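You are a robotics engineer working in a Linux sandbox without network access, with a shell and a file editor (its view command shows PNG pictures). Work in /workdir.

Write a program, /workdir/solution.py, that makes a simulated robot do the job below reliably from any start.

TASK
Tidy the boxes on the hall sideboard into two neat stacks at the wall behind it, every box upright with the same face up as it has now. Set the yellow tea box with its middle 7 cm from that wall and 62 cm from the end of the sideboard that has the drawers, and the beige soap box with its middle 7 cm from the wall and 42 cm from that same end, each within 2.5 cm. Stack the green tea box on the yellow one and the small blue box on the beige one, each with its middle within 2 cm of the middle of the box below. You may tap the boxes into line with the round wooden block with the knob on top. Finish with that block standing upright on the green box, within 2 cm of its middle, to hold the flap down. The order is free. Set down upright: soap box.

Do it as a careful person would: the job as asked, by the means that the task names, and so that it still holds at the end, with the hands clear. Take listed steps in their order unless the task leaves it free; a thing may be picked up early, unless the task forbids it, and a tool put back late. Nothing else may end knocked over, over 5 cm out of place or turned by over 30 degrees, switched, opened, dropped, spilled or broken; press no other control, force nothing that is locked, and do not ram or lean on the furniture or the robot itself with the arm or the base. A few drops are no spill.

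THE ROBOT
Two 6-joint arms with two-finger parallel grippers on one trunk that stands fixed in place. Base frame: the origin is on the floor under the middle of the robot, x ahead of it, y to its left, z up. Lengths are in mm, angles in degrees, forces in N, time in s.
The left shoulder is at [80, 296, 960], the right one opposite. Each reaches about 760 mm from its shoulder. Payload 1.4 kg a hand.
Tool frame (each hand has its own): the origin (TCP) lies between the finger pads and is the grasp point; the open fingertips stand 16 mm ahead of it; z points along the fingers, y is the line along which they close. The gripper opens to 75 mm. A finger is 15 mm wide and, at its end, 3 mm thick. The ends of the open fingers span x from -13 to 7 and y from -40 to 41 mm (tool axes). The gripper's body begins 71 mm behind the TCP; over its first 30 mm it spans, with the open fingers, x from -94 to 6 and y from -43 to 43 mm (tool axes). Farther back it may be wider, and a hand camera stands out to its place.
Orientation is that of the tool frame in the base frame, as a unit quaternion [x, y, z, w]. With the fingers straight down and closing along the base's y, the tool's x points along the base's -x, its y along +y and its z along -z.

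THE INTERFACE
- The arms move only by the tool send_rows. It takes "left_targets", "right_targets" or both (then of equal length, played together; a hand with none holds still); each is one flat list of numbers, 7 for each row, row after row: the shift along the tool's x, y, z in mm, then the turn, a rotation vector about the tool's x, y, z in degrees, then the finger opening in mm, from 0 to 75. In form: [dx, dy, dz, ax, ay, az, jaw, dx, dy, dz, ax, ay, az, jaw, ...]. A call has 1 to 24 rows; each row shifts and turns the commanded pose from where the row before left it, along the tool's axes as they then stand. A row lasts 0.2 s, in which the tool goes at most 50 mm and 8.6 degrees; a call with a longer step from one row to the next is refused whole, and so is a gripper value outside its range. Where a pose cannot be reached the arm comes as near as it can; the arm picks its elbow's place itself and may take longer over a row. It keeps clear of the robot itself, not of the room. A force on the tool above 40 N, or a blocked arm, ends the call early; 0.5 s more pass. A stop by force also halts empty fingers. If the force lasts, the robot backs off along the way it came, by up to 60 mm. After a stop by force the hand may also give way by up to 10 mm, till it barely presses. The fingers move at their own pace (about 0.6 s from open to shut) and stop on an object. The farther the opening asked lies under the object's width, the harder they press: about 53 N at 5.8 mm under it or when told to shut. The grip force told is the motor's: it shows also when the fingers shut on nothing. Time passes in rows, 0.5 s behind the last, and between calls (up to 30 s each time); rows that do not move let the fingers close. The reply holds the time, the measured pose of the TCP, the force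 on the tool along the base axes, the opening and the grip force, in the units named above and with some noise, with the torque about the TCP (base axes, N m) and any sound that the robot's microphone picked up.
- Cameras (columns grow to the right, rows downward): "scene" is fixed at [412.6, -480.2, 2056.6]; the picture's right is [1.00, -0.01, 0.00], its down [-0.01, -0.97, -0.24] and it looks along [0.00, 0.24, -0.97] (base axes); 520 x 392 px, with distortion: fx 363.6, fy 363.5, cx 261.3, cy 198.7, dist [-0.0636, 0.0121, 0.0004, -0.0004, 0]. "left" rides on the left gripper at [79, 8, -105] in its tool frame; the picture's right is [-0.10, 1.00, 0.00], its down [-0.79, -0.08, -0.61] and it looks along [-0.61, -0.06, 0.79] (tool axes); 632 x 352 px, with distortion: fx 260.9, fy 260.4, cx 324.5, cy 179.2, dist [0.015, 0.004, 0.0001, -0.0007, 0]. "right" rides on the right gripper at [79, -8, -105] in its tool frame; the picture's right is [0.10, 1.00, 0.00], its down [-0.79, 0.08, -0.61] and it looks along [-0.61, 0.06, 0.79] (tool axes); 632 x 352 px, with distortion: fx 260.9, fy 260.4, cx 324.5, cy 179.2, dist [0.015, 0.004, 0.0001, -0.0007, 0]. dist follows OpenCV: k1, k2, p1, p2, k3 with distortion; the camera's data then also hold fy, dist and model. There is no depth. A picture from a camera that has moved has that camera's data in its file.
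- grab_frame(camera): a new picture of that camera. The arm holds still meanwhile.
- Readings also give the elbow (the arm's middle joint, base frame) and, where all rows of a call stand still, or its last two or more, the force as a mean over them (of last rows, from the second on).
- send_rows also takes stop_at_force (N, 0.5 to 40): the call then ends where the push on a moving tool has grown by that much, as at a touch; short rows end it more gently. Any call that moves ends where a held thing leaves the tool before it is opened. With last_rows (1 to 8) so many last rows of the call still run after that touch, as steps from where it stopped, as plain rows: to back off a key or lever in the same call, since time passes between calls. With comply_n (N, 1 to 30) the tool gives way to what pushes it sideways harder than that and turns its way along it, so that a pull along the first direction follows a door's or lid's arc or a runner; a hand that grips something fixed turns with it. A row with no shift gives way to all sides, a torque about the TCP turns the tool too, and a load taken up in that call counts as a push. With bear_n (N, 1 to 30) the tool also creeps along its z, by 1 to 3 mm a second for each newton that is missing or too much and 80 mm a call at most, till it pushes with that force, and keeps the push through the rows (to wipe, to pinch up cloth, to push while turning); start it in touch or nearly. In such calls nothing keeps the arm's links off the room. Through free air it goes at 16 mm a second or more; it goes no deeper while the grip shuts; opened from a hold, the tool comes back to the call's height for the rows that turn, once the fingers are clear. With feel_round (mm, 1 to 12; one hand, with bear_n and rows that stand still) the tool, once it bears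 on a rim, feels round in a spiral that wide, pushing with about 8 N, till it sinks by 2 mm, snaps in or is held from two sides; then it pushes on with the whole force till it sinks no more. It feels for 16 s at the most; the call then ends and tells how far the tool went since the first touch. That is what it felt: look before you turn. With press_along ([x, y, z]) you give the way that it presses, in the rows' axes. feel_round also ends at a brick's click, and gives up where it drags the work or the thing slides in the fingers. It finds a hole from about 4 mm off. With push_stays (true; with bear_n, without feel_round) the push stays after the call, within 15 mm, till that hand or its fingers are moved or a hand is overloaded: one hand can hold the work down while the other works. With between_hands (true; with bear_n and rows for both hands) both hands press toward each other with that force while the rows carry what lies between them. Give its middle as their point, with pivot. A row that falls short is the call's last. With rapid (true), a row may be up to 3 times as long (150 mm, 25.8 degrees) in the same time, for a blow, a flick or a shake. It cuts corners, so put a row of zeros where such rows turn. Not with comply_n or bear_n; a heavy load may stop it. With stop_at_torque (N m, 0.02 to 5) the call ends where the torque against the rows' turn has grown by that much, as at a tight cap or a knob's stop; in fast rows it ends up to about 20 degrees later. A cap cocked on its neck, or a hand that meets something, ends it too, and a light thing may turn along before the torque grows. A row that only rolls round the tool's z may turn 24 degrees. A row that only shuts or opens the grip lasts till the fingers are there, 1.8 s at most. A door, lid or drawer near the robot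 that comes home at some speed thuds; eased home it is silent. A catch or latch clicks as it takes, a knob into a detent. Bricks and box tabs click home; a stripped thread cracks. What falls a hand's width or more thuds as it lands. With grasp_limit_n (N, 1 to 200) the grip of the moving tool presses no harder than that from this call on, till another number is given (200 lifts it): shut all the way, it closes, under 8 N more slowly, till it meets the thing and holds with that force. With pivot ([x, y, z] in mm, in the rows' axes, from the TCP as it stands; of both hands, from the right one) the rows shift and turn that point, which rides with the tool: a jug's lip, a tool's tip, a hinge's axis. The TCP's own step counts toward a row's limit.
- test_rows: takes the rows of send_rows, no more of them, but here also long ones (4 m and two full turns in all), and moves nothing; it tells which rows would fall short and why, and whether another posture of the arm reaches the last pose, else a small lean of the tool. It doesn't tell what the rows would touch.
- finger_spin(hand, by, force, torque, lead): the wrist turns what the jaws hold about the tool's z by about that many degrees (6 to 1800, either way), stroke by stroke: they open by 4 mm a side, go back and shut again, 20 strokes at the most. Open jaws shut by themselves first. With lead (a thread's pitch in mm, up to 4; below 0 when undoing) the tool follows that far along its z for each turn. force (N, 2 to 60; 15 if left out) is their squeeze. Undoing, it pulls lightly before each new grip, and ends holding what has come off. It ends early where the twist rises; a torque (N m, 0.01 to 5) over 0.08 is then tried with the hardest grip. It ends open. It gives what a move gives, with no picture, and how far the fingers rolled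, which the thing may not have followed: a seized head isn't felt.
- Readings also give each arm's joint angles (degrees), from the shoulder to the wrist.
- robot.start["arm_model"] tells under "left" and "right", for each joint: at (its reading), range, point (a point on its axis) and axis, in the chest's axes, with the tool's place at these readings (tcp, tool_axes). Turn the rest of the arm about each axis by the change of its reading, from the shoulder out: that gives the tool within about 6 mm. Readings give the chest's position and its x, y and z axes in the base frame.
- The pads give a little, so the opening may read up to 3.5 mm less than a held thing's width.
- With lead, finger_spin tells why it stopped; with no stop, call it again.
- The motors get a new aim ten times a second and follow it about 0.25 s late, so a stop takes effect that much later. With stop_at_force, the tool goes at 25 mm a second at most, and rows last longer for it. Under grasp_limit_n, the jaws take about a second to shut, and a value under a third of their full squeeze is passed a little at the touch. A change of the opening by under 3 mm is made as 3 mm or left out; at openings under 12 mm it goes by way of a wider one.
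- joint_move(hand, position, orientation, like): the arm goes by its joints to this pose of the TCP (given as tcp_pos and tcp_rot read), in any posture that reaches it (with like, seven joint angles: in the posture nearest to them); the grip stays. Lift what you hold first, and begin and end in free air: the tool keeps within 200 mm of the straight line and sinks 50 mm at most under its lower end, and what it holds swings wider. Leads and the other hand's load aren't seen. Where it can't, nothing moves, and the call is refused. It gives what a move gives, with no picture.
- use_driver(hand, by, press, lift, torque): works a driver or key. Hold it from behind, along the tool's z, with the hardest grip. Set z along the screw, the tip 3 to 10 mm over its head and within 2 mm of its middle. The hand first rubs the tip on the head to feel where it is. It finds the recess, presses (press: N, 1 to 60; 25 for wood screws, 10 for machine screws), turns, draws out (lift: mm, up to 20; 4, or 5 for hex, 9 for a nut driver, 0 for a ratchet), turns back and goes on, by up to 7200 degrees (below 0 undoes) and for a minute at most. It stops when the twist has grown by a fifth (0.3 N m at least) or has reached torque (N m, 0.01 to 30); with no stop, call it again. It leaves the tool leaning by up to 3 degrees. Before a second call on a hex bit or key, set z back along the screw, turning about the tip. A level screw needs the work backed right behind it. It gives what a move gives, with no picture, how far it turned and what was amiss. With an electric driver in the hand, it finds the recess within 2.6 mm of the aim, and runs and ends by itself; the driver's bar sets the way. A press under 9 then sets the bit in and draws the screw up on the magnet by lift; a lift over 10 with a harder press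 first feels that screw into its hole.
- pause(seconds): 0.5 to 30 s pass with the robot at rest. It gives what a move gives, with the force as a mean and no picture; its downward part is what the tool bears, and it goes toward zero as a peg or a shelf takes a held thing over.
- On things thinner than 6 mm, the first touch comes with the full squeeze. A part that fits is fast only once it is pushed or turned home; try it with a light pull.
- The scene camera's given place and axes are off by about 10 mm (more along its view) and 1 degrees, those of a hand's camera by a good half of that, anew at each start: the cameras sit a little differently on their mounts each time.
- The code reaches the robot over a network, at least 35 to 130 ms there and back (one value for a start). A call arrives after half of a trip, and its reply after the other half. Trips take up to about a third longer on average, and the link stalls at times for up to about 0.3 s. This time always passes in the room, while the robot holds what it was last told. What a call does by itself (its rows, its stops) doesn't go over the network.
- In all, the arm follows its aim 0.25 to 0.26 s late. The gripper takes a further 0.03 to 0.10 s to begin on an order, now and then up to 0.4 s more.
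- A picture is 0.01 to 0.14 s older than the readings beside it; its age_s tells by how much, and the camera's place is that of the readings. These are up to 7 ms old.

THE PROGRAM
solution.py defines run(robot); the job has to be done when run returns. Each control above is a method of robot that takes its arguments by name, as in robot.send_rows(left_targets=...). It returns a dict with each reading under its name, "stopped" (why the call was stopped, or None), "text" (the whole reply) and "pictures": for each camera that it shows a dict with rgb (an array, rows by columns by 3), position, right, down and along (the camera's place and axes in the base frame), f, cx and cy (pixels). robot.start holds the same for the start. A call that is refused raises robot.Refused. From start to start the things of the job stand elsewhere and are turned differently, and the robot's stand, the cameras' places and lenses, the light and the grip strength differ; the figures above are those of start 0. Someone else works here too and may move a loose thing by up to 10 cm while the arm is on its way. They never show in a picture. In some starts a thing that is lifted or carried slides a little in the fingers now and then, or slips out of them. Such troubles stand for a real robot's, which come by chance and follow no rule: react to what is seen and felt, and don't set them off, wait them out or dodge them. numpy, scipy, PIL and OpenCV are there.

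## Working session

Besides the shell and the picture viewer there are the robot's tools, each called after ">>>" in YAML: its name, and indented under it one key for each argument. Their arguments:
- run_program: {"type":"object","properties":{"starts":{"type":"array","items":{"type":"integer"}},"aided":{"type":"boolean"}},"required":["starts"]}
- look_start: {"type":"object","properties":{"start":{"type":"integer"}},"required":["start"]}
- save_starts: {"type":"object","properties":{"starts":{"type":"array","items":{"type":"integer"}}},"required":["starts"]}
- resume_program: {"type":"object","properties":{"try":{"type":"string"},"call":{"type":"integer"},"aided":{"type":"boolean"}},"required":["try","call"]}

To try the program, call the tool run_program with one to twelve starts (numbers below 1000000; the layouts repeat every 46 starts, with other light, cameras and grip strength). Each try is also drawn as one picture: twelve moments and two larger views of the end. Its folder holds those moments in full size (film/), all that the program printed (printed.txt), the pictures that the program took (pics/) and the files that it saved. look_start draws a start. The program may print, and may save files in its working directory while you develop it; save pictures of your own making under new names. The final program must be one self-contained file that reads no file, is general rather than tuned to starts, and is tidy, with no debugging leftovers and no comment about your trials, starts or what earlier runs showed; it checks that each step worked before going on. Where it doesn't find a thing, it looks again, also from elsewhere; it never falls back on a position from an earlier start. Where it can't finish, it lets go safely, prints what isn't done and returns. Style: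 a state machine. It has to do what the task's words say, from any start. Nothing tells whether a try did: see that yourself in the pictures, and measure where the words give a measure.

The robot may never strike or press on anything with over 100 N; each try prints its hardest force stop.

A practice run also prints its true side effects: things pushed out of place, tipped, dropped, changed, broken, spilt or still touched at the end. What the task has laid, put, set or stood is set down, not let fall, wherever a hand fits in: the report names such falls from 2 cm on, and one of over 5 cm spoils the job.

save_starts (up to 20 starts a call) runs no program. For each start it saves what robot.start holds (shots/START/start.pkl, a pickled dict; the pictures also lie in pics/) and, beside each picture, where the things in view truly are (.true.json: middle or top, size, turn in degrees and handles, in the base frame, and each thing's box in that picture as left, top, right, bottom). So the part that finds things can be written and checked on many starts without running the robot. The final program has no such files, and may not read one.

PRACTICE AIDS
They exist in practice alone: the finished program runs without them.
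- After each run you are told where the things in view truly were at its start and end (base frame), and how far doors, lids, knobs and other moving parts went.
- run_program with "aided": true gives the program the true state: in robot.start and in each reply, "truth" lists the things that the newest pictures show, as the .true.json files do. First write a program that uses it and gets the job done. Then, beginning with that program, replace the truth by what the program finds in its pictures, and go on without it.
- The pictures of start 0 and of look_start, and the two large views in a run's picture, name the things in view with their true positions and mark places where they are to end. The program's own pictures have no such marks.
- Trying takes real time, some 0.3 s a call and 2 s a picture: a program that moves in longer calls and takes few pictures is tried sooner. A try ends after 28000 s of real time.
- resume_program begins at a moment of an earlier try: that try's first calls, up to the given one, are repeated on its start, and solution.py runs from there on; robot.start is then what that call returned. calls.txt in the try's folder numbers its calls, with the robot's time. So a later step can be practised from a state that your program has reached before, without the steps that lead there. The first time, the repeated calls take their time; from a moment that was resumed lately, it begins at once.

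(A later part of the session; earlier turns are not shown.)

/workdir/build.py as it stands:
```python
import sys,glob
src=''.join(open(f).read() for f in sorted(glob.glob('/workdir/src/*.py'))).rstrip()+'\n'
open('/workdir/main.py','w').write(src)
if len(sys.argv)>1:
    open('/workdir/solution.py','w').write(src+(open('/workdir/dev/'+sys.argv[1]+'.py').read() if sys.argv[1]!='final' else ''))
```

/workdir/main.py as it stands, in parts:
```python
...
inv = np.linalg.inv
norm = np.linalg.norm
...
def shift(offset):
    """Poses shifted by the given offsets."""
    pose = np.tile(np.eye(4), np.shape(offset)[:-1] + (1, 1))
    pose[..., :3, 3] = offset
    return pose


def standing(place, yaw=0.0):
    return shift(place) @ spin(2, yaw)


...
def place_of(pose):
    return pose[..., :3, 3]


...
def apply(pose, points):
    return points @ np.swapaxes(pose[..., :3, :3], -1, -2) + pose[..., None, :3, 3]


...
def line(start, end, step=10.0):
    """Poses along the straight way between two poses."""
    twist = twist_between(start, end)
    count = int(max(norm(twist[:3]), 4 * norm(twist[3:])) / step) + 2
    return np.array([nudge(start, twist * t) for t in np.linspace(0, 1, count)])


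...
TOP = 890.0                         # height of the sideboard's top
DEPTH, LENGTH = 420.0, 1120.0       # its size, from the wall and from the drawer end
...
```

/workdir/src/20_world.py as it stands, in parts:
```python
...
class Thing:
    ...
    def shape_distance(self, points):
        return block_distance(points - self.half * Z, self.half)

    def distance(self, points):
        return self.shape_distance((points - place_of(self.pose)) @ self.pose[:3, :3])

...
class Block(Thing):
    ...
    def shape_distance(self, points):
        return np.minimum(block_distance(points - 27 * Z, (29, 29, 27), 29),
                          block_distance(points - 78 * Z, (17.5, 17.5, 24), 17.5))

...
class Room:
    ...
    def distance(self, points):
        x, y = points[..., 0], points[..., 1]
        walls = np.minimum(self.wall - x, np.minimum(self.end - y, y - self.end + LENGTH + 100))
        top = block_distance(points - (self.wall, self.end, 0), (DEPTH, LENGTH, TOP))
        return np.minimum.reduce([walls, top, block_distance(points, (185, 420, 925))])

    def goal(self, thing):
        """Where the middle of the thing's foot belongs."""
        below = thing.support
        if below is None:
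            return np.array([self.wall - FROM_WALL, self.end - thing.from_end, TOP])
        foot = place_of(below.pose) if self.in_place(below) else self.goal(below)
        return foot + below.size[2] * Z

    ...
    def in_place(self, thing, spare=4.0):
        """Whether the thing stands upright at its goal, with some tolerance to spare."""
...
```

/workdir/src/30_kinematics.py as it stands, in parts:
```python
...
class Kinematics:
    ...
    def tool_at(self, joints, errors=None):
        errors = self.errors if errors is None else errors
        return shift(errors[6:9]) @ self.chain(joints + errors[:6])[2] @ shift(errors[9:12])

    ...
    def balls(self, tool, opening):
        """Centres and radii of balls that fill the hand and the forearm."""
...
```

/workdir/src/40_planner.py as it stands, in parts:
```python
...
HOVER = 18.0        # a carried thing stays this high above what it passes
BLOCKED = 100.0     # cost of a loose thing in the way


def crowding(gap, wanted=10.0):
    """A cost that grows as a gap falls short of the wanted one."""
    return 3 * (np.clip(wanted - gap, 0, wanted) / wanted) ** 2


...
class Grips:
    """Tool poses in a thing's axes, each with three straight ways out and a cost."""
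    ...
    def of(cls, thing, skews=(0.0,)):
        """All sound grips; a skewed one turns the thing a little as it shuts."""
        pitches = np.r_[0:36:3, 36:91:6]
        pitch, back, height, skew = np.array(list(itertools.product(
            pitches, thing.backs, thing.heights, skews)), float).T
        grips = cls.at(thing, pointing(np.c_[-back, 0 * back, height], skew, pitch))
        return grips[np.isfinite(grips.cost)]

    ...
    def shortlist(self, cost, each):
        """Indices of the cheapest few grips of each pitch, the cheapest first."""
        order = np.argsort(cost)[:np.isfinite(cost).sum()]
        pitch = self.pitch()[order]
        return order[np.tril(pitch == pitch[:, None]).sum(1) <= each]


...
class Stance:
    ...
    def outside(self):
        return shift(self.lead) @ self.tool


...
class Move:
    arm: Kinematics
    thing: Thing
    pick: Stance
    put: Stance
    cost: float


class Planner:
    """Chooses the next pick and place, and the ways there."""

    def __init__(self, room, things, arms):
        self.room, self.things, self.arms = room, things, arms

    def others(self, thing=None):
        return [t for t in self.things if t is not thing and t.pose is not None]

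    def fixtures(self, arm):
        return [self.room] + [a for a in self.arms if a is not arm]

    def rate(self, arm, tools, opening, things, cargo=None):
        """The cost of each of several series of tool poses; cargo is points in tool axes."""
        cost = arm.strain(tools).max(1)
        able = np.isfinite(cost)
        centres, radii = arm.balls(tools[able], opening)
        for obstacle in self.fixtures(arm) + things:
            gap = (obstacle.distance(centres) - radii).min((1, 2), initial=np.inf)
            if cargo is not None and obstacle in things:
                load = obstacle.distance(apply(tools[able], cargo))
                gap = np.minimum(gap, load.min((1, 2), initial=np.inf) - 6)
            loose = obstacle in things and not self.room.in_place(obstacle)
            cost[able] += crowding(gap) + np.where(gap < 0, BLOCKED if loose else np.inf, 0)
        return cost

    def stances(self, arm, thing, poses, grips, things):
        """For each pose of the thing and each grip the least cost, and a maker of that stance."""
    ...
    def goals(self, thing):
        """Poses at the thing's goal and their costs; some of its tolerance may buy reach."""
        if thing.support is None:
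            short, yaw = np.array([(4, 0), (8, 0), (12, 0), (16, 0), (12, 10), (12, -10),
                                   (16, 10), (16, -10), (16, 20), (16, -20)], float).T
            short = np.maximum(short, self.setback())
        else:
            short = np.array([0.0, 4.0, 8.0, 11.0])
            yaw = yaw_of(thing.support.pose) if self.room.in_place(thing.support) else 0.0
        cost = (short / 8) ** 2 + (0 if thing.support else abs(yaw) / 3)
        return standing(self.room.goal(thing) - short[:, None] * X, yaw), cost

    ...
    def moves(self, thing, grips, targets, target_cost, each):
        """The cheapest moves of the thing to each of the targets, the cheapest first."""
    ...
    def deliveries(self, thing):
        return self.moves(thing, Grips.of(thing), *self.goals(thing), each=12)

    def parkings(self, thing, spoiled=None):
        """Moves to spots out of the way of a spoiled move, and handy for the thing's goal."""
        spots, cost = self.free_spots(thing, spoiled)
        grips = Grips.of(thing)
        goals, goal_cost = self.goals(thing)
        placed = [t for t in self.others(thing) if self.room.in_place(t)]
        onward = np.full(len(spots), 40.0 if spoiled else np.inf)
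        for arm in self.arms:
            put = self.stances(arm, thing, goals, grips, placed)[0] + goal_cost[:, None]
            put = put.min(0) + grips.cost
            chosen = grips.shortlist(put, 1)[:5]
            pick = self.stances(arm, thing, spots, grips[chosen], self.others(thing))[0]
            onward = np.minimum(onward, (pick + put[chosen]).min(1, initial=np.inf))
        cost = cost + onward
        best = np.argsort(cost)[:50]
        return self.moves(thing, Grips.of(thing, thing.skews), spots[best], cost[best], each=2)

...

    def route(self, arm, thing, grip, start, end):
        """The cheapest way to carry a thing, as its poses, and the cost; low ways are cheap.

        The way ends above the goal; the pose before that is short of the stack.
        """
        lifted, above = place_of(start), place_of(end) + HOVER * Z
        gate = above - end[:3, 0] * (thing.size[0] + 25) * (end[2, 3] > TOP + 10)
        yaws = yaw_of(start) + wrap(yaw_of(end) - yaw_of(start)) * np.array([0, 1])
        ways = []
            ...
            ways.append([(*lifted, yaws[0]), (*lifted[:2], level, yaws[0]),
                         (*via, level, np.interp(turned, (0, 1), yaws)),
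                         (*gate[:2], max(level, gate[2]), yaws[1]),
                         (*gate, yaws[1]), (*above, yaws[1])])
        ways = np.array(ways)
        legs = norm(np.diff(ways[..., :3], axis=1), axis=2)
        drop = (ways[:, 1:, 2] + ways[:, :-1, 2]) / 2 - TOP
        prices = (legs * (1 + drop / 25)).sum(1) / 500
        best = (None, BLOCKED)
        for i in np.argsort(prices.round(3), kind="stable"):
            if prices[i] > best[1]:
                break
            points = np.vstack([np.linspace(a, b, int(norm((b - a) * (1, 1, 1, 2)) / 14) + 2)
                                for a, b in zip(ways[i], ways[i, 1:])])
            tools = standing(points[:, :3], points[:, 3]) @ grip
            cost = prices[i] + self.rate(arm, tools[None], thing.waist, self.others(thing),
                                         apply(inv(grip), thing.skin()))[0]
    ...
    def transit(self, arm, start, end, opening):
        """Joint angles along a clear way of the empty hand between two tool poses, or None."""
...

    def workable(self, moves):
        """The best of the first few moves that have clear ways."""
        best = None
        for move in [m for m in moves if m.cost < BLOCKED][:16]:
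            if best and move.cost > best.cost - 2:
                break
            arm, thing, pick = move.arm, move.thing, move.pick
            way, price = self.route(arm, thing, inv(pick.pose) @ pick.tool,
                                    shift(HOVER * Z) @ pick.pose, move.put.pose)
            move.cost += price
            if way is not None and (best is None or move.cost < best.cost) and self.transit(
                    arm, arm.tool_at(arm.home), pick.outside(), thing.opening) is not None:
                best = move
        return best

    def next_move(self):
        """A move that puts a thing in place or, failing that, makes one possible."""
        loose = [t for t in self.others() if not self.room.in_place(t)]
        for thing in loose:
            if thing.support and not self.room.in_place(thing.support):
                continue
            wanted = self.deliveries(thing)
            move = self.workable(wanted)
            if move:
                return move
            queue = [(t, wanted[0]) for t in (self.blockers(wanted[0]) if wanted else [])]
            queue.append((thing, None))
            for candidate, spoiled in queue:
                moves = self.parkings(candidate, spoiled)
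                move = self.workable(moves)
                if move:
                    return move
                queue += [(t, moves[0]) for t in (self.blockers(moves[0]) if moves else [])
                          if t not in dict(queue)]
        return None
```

```bash
cd /workdir && python - <<'E'
p='src/40_planner.py';s=open(p).read()
s=s.replace('''BLOCKED = 100.0     # cost of a loose thing in the way
''','''DETOUR = 6.0        # the cost that is worth one more pick and place
''')
s=s.replace('''    put: Stance
    cost: float
''','''    put: Stance
    cost: float
    way: np.ndarray = None

    def grip(self):
        return inv(self.pick.pose) @ self.pick.tool

    def swept(self):
        """Centres and radii of the balls that the hand and the thing pass through."""
        poses = np.concatenate([line(a, b, 30) for a, b in
                                zip([self.pick.pose, *self.way], [*self.way, self.put.pose])])
        tools = np.concatenate([poses @ self.grip()] + [line(stance.tool, stance.outside(), 30)
                                                        for stance in (self.pick, self.put)])
        centres, radii = self.arm.balls(tools, self.thing.opening)
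        skin = apply(poses, self.thing.skin()).reshape(-1, 3)
        centres = np.vstack([*centres, skin])
        radii = np.r_[np.tile(radii, len(tools)), np.full(len(skin), 6.0)]
        low = centres[:, 2] - radii < TOP + 130
        return centres[low], radii[low]
''')
s=s.replace('''    def __init__(self, room, things, arms):
        self.room, self.things, self.arms = room, things, arms

    def others(self, thing=None):
        return [t for t in self.things if t is not thing and t.pose is not None]
''','''    def __init__(self, room, things, arms, ignored=()):
        self.room, self.things, self.arms, self.ignored = room, things, arms, ignored

    def others(self, thing=None):
        return [t for t in self.things
                if t is not thing and t.pose is not None and t not in self.ignored]

    def loose(self):
        return [t for t in self.others() if not self.room.in_place(t)]
''')
s=s.replace('''            loose = obstacle in things and not self.room.in_place(obstacle)
            cost[able] += crowding(gap) + np.where(gap < 0, BLOCKED if loose else np.inf, 0)
''','''            cost[able] += np.where(gap < 0, np.inf, crowding(gap))
''')
s=s.replace("abs(yaw) / 3)","0.8 * abs(yaw))")
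s=s.replace("best = (None, BLOCKED)","best = (None, np.inf)")
a=s.index("    def parkings(");b=s.index("    def route(")
s=s[:a]+'''    def parkings(self, thing, spots, cost):
        return self.moves(thing, Grips.of(thing, thing.skews), spots, cost, each=2)

    def free_spots(self, thing, kept_clear=()):
        """Poses on the sideboard clear of the other things and of some moves, and their costs."""
        room = self.room
        x, y = np.meshgrid(np.arange(room.wall - DEPTH + thing.half[0] + 20, room.wall - 150, 25),
                           np.arange(room.end - LENGTH + 100, room.end - 80, 30))
        places = np.c_[x.ravel(), y.ravel(), np.full(x.size, TOP)]
        skin = thing.skin() + places[:, None]
        gap = np.min([t.distance(skin).min(1) for t in self.others(thing)], 0, initial=500)
        for centres, radii in (move.swept() for move in kept_clear):
            gap = np.minimum(gap, (thing.shape_distance(centres - places[:, None]) - radii).min(1))
        cost = (crowding(gap, 50) + norm(places - place_of(thing.pose), axis=1) / 90
                + norm(places - room.goal(thing), axis=1) / 150)
        for other in self.loose():
            if other is not thing and other.support is None:
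                aside = abs(places[:, 1] - room.goal(other)[1]) - thing.half[1]
                cost += crowding(aside - 40, 40)
        return standing(places[gap > 18]), cost[gap > 18]

    def handy_spots(self, thing, kept_clear=()):
        """The best free spots, their costs, and the least cost of going on from any to the goal."""
        spots, cost = self.free_spots(thing, kept_clear)
        grips = Grips.of(thing)
        goals, goal_cost = self.goals(thing)
        placed = [t for t in self.others(thing) if self.room.in_place(t)]
        onward = np.full(len(spots), 50.0)
        for arm in self.arms:
            put = self.stances(arm, thing, goals, grips, placed)[0] + goal_cost[:, None]
            put = put.min(0) + grips.cost
            chosen = grips.shortlist(put, 1)[:5]
            pick = self.stances(arm, thing, spots, grips[chosen], self.others(thing))[0]
            onward = np.minimum(onward, (pick + put[chosen]).min(1, initial=np.inf))
        best = np.argsort(cost + onward)[:50]
        return spots[best], (cost + onward)[best], onward.min(initial=50.0)

'''+s[b:]
a=s.index("    def workable(")
s=s[:a]+'''    def workable(self, moves):
        """The best of the first few moves that have clear ways."""
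        best = None
        for move in moves[:12]:
            if best and move.cost > best.cost - 2:
                break
            arm, thing, pick = move.arm, move.thing, move.pick
            move.way, price = self.route(arm, thing, move.grip(),
                                         shift(HOVER * Z) @ pick.pose, move.put.pose)
            move.cost += price
            if move.cost < (best.cost if best else np.inf) and self.transit(
                    arm, arm.tool_at(arm.home), pick.outside(), thing.opening) is not None:
                best = move
        return best

    def unhindered(self, options):
        """The best move if no loose thing were in the way."""
        planner = Planner(self.room, self.things, self.arms, ignored=self.loose())
        return planner.workable(options(planner))

    def arrange(self, options, kept_clear=()):
        """The best of some moves or, if that pays, one that clears the way for them."""
        move = self.workable(options(self))
        ideal = self.unhindered(options)
        if ideal is None or len(kept_clear) > 1 or move and move.cost < ideal.cost + DETOUR:
            return move
        kept_clear = (*kept_clear, ideal)
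        centres, radii = ideal.swept()
        gaps = {t: (t.distance(centres) - radii).min() for t in self.loose()
                if all(t is not m.thing for m in kept_clear)}
        for thing in sorted(gaps, key=gaps.get):
            if gaps[thing] < 8:
                spots, cost, _ = self.handy_spots(thing, kept_clear)
                aside = self.arrange(lambda p: p.parkings(thing, spots, cost), kept_clear)
                if aside:
                    return aside
        return move

    def next_move(self):
        """A move that puts a thing in place or that makes this possible, or None."""
        for thing in self.loose():
            if thing.support and not self.room.in_place(thing.support):
                continue
            ideal = self.unhindered(lambda p: p.deliveries(thing))
            spots, cost, onward = self.handy_spots(thing)
            move = None
            if (ideal.cost if ideal else 50) > onward + DETOUR + 2:
                move = self.arrange(lambda p: p.parkings(thing, spots, cost))
            move = move or self.arrange(lambda p: p.deliveries(thing))
            if move:
                return move
        return None

'''
open(p,'w').write(s)
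E
python build.py; export OMP_NUM_THREADS=1 OPENBLAS_NUM_THREADS=1; (timeout 570 python off.py $(seq 0 19) > /tmp/a.txt 2>&1 & timeout 570 python off.py $(seq 20 39) > /tmp/b.txt 2>&1; wait); cat /tmp/a.txt /tmp/b.txt | sed 's/-0 /0 /g; s/ s0 / /g; s/ z18//g; s/ b0 / /g; s/,0 c/ c/g;s/ h[0-9]* / /g' | cut -c1-330
```

```text
 0 OK  n=7 26s  soap:r p33 s-12 >571,-10 c10 | soap:r p33 b28 >676,-10 c6 | blue:r p18 b18 >672,-10 c6 | gree:r p36 >510,-10,0 z93 c8 | yell:r p36 >676,-210 c1 | gree:r p30 b14 >676,-210,0 z93 c5 | bloc:r p15 >672,-210,15 c7
 1 OK  n=8 26s  soap:l p36 s24 >596,270 c9 | soap:l p42 >676,240 c2 | blue:l p42 s-12 >458,360 c6 | blue:l p30 >676,240 c2 | gree:l p48 >460,150 c7 | yell:l p30 b14 >676,40 c3 | gree:l p21 b28 >676,40 c6 | bloc:l p6 >676,40,-30 c9
 2 OK  n=7 25s  blue:l p36 s12 >583,250 c9 | soap:l p33 b20 >676,40 c5 | blue:l p18 b10 >672,40 c4 | gree:r p54 >535,-380,0 z93 c11 | yell:r p33 >676,-160 c2 | gree:r p30 b14 >676,-160 c3 | bloc:r p15 >672,-160,15 c7
 3 OK  n=7 25s  blue:l p42 s12 >383,190 c8 | soap:l p33 b20 >676,40 c4 | blue:l p18 b10 >676,40 c4 | gree:r p54 >535,-410,0 z93 c10 | yell:r p33 >676,-160 c1 | gree:r p30 b14 >676,-160 c4 | bloc:r p15 >672,-160,15 c7
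 4 OK  n=8 28s  blue:r p18 b18 >558,50 c9 | soap:l p42 s12 >521,260 c8 | soap:l p33 >676,140 c2 | blue:l p27 b10 >676,140 c2 | gree:r p48 >435,-310,0 z93 c10 | yell:r p30 b14 >676,-60 c2 | gree:r p24 b14 >672,-60 c5 | bloc:r p9 >668,-60,15 c8
 5 OK  n=7 30s  soap:l p48 b10 >672,240 c8 | blue:l p30 s-12 >483,360 c5 | blue:l p30 >672,240 c2 | gree:l p36 >460,210,0 z93 c11 | yell:l p30 b14 >676,40 c3 | gree:l p27 b28 >672,40 c6 | bloc:l p9 >668,40,-30 z93 c8
 6 OK  n=8 26s  blue:l p66 b10 s12 >383,350 c10 | soap:l p42 s12 >546,200 c4 | soap:l p42 b20 >676,140 c3 | blue:l p27 >676,140 c3 | gree:r p42 >410,50 c6 | yell:r p30 b14 >676,-60 c2 | gree:r p21 b14 >676,-60 c5 | bloc:r p12 >668,-60,15 c9
 7 OK  n=8 37s  blue:l p54 b10 s12 >583,320 c10 | soap:l p42 s12 >546,170 c4 | soap:l p33 >676,140 c1 | blue:l p27 b10 >676,140 c3 | yell:r p30 b14 >676,-60 c2 | bloc:r p60 >429,-160,15 c7 | gree:r p27 b28 >676,-60 c5 | bloc:r p9 >672,-60,15 c8
 8 OK  n=8 29s  blue:l p30 s12 >408,350 c9 | soap:l p33 s12 >571,200 c7 | soap:l p33 >676,140 c1 | blue:l p27 b10 >676,140 c3 | gree:r p33 >410,110,0 z123 c12 | yell:r p30 b14 >676,-60 c2 | gree:r p21 b14 >676,-60,0 z93 c7 | bloc:r p12 >668,-60,15 c8
 9 OK  n=7 20s  blue:l p30 s12 >583,260 c7 | soap:l p36 b28 >676,140 c5 | blue:l p27 b10 >676,140 c3 | gree:r p42 >410,50 c6 | yell:r p30 b14 >676,-60 c2 | gree:r p21 b14 >676,-60 c5 | bloc:r p12 >668,-60,15 c9
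10 OK  n=7 22s  blue:l p42 s12 >533,300 c7 | soap:l p33 >676,90 c4 | blue:l p21 b10 >676,90 c3 | gree:r p36 >460,90,0 z93 c10 | yell:r p33 b14 >676,-110 c2 | gree:r p30 b14 >672,-110,0 z93 c6 | bloc:r p12 >668,-110,15 c7
11 OK  n=8 19s  soap:l p30 s12 >596,170 c8 | soap:l p33 >676,140 c1 | blue:l p60 b10 s12 >483,260 c7 | blue:l p27 b10 >676,140 c2 | gree:r p42 >410,50 c6 | yell:r p27 >676,-60 c3 | gree:r p21 b14 >676,-60 c5 | bloc:r p12 >672,-60,15 z123 c9
12 OK  n=8 23s  blue:l p42 s12 >383,310 c9 | soap:l p42 s12 >546,160 c6 | soap:l p33 b20 >676,40 c4 | blue:l p18 b10 >676,40 c5 | gree:r p42 >560,-380,0 z93 c8 | yell:r p33 >676,-160 c1 | gree:r p30 b14 >676,-160 c4 | bloc:r p15 >672,-160,15 z93 c7
13 OK  n=7 21s  blue:l p42 s12 >433,340 c9 | soap:l p33 b20 >676,40 c4 | blue:l p18 b10 >676,40 c4 | gree:r p54 >535,-380,0 z93 c11 | yell:r p33 >676,-160 c1 | gree:r p30 b14 >676,-160 c3 | bloc:r p15 >672,-160,15 c7
14 OK  n=8 21s  soap:l p33 s12 >571,140 c6 | soap:l p33 >676,140 c1 | blue:l p60 b10 s12 >483,260 c7 | blue:l p27 b10 >676,140 c2 | gree:r p54 >410,50 c11 | yell:r p33 b14 >676,-60 c3 | gree:r p21 b14 >676,-60 c5 | bloc:r p12 >672,-60,15 z93 c9
15 OK  n=8 24s  soap:l p33 s12 >596,80 c7 | soap:l p36 >676,140 c2 | blue:l p66 b10 s12 >483,260 c8 | blue:l p27 b10 >676,140 c2 | gree:r p54 >435,-280,0 z93 c11 | yell:r p30 b14 >676,-60 c2 | gree:r p21 b14 >676,-60 c5 | bloc:r p9 >672,-60,15 c8
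16 OK  n=8 24s  soap:l p33 s12 >596,110 c5 | soap:l p33 >676,140 c1 | blue:l p60 b10 s12 >483,260 c7 | blue:l p27 b10 >676,140 c2 | gree:r p60 >435,-340,0 z93 c13 | yell:r p30 b14 >676,-60 c2 | gree:r p21 b14 >676,-60 c5 | bloc:r p9 >672,-60,15 c8
17 OK  n=8 23s  blue:l p42 s12 >383,250 c9 | soap:l p36 s12 >546,130 c6 | soap:l p33 b20 >676,40 c4 | blue:l p18 b10 >676,40 c5 | gree:r p36 b14 >510,10,0 z93 c8 | yell:r p33 >676,-160 c1 | gree:r p30 b14 >676,-160,0 z93 c5 | bloc:r p15 >672,-160,15 c7
18 OK  n=8 26s  soap:l p54 s12 >571,210 c5 | soap:l p36 >676,240 c1 | blue:l p42 b10 s-12 >458,360 c5 | blue:l p30 >676,240 c2 | gree:l p42 >460,240,0 z93 c9 | yell:l p30 b14 >676,40 c3 | gree:l p24 b28 >676,40,0 z93 c6 | bloc:l p9 >672,40,-30 c9
19 OK  n=7 28s  soap:l p30 b10 >676,40 c7 | bloc:r p42 >579,-50,30 c6 | blue:r p12 b18 >672,40 c9 | gree:r p54 >435,-50 c5 | yell:r p33 >676,-160 c2 | gree:r p27 b14 >676,-160 c3 | bloc:r p15 >672,-160,15 z123 c7
20 OK  n=8 24s  soap:l p33 s12 >596,170 c7 | soap:l p33 >676,140 c1 | blue:l p60 b10 s12 >483,260 c7 | blue:l p27 b10 >676,140 c2 | gree:r p42 >435,-340,0 z93 c12 | yell:r p30 b14 >676,-60 c2 | gree:r p21 b14 >676,-60 c5 | bloc:r p9 >672,-60,15 c8
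21 OK  n=8 32s  soap:l p33 s12 >546,140 c10 | soap:l p33 >676,140 c1 | blue:l p30 s12 >508,230 c7 | blue:l p27 b10 >676,140 c2 | gree:l p36 >435,140,0 z123 c11 | yell:r p30 b14 >676,-60 c2 | gree:r p21 b14 >672,-60,0 z93 c7 | bloc:r p12 >668,-60,15 c8
22 OK  n=8 30s  soap:l p36 s24 >596,240 c8 | soap:l p36 >676,240 c1 | blue:l p42 s-12 >458,330 c6 | blue:l p30 >676,240 c2 | gree:l p42 >460,240,0 z93 c9 | yell:l p30 b14 >676,40 c3 | gree:l p21 b28 >676,40,0 z93 c7 | bloc:l p9 >672,40,-30 c9
23 OK  n=9 43s  blue:r p15 b10 >583,20 c10 | soap:l p36 s12 >521,230 c6 | soap:l p33 >676,140 c2 | blue:l p27 b10 >676,140 c3 | gree:r p60 b28 >435,50 c9 | yell:r p30 b14 >676,-60 c2 | bloc:r p60 >404,-160,15 c7 | gree:r p21 b14 >676,-60 c5 | bloc:r p9 >672,-60,15 c8
24 OK  n=7 23s  blue:r p24 >458,-50 c10 | soap:l p27 b28 >722,40 c13 | blue:l p12 b18 >718,40 c5 | gree:r p48 >460,40 c8 | yell:r p30 b14 >722,-160 c3 | gree:r p18 b14 >722,-160 c5 | bloc:r p12 >714,-160,15 c11
25 OK  n=7 23s  bloc:l p42 >579,20,-30 c11 | soap:l p36 >676,140 c3 | blue:l p60 s12 >458,260 c7 | blue:l p27 b10 >676,140 c3 | yell:r p30 b14 >676,-60 c4 | gree:r p24 b28 >676,-60 c4 | bloc:r p12 >672,-60,15 z123 c9
26 OK  n=7 24s  soap:l p33 >676,140 c2 | blue:l p30 s12 >458,230 c5 | blue:l p27 b10 >676,140 c2 | gree:r p42 >435,-340,0 z93 c12 | yell:r p30 b14 >676,-60 c2 | gree:r p21 b14 >676,-60 c5 | bloc:r p9 >672,-60,15 c8
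27 OK  n=7 27s  soap:l p33 s12 >596,40 c8 | soap:l p33 b10 >676,40 c4 | blue:l p21 b10 >676,40 c6 | gree:r p36 >460,10,0 z123 c9 | yell:r p33 >676,-160 c2 | gree:r p30 b14 >676,-160,0 z123 c6 | bloc:r p15 >672,-160,15 z93 c7
28 OK  n=6 23s  soap:l p33 b28 >676,40 c6 | blue:l p18 >676,40 c7 | gree:r p33 >460,70,0 z123 c11 | yell:r p33 >676,-160 c2 | gree:r p30 b14 >676,-160,0 z123 c6 | bloc:r p15 >672,-160,15 c7
29 OK  n=8 25s  soap:l p42 s12 >546,140 c7 | soap:l p33 >676,140 c1 | blue:l p60 s12 >458,260 c6 | blue:l p27 b10 >676,140 c3 | gree:l p42 >435,110 c7 | yell:r p30 b14 >676,-60 c2 | gree:r p21 b14 >676,-60 c7 | bloc:r p12 >672,-60,15 z93 c9
30 OK  n=8 22s  soap:l p42 s12 >571,180 c7 | soap:l p36 >676,240 c1 | blue:l p60 s-12 >458,360 c6 | blue:l p27 >676,240 c2 | gree:l p60 >460,150 c6 | yell:l p30 b14 >676,40 c3 | gree:l p21 b28 >676,40 c4 | bloc:l p6 >676,40,-30 c9
31 OK  n=8 21s  soap:l p33 s12 >596,170 c7 | soap:l p33 >676,140 c1 | blue:l p66 b10 s12 >483,260 c8 | blue:l p27 b10 >676,140 c2 | gree:r p42 >435,-310,0 z93 c11 | yell:r p30 b14 >676,-60 c2 | gree:r p24 b14 >672,-60 c5 | bloc:r p9 >668,-60,15 c8
32 OK  n=8 26s  soap:l p33 b10 >714,190 c7 | blue:l p33 b10 s24 >533,280 c9 | blue:l p21 b10 >714,190 c3 | gree:l p42 >485,100 c9 | yell:r p27 b40 >714,-10 c11 | gree:r p9 b28 >714,-10 c6 | bloc:l p36 >454,70,-15 c11 | bloc:r p0 >706,-10,30 c12
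33 OK  n=7 21s  blue:l p36 s12 >433,280 c8 | soap:l p33 b20 >676,40 c4 | blue:l p18 b10 >676,40 c4 | gree:r p42 >535,10 c7 | yell:r p33 >676,-160 c1 | gree:r p27 >676,-160,0 z93 c5 | bloc:r p15 >672,-160,15 c7
34 OK  n=7 23s  bloc:l p42 >554,160,-45 c8 | soap:l p33 b20 >676,40 c5 | blue:r p12 b18 >672,40 c9 | gree:r p48 >485,-50 c4 | yell:r p33 >676,-160 c2 | gree:r p30 b14 >676,-160 c3 | bloc:r p15 >672,-160,15 c8
35 OK  n=6 18s  soap:l p30 b20 >672,-10 c10 | blue:r p18 b18 >672,-10 c5 | gree:r p72 b14 >460,-100 c5 | yell:r p36 >676,-210 c1 | gree:r p36 b14 >672,-210 c4 | bloc:r p18 >668,-210,15 c7
36 OK  n=7 22s  bloc:r p36 >579,-30,45 c10 | blue:l p30 s12 >558,300 c7 | soap:l p33 >676,90 c4 | blue:l p21 b10 >676,90 c3 | yell:r p33 >676,-110 c4 | gree:r p24 b28 >676,-110 c4 | bloc:r p15 >672,-110,15 z123 c8
37 OK  n=8 24s  blue:l p30 s12 >383,350 c9 | soap:l p30 s12 >571,230 c9 | soap:l p33 >676,140 c1 | blue:l p27 >676,140 c3 | gree:r p42 >435,-370,0 z93 c11 | yell:r p30 b14 >676,-60 c2 | gree:r p21 b14 >676,-60 c5 | bloc:r p9 >672,-60,15 c8
38 OK  n=5 16s  soap:l p42 >626,90 c4 | blue:r p12 b18 >622,90 c9 | yell:r p54 b40 >626,-110 c6 | gree:r p33 >626,-110 c3 | bloc:r p21 >622,-110,15 z93 c6
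39 OK  n=7 23s  soap:r p30 b10 s-12 >546,40 c11 | soap:l p33 b20 >676,40 c4 | blue:r p12 b18 >672,40 c9 | gree:r p54 >510,-410,0 z93 c9 | yell:r p33 >676,-160 c2 | gree:r p30 b14 >676,-160 c4 | bloc:r p15 >672,-160,15 c7
```

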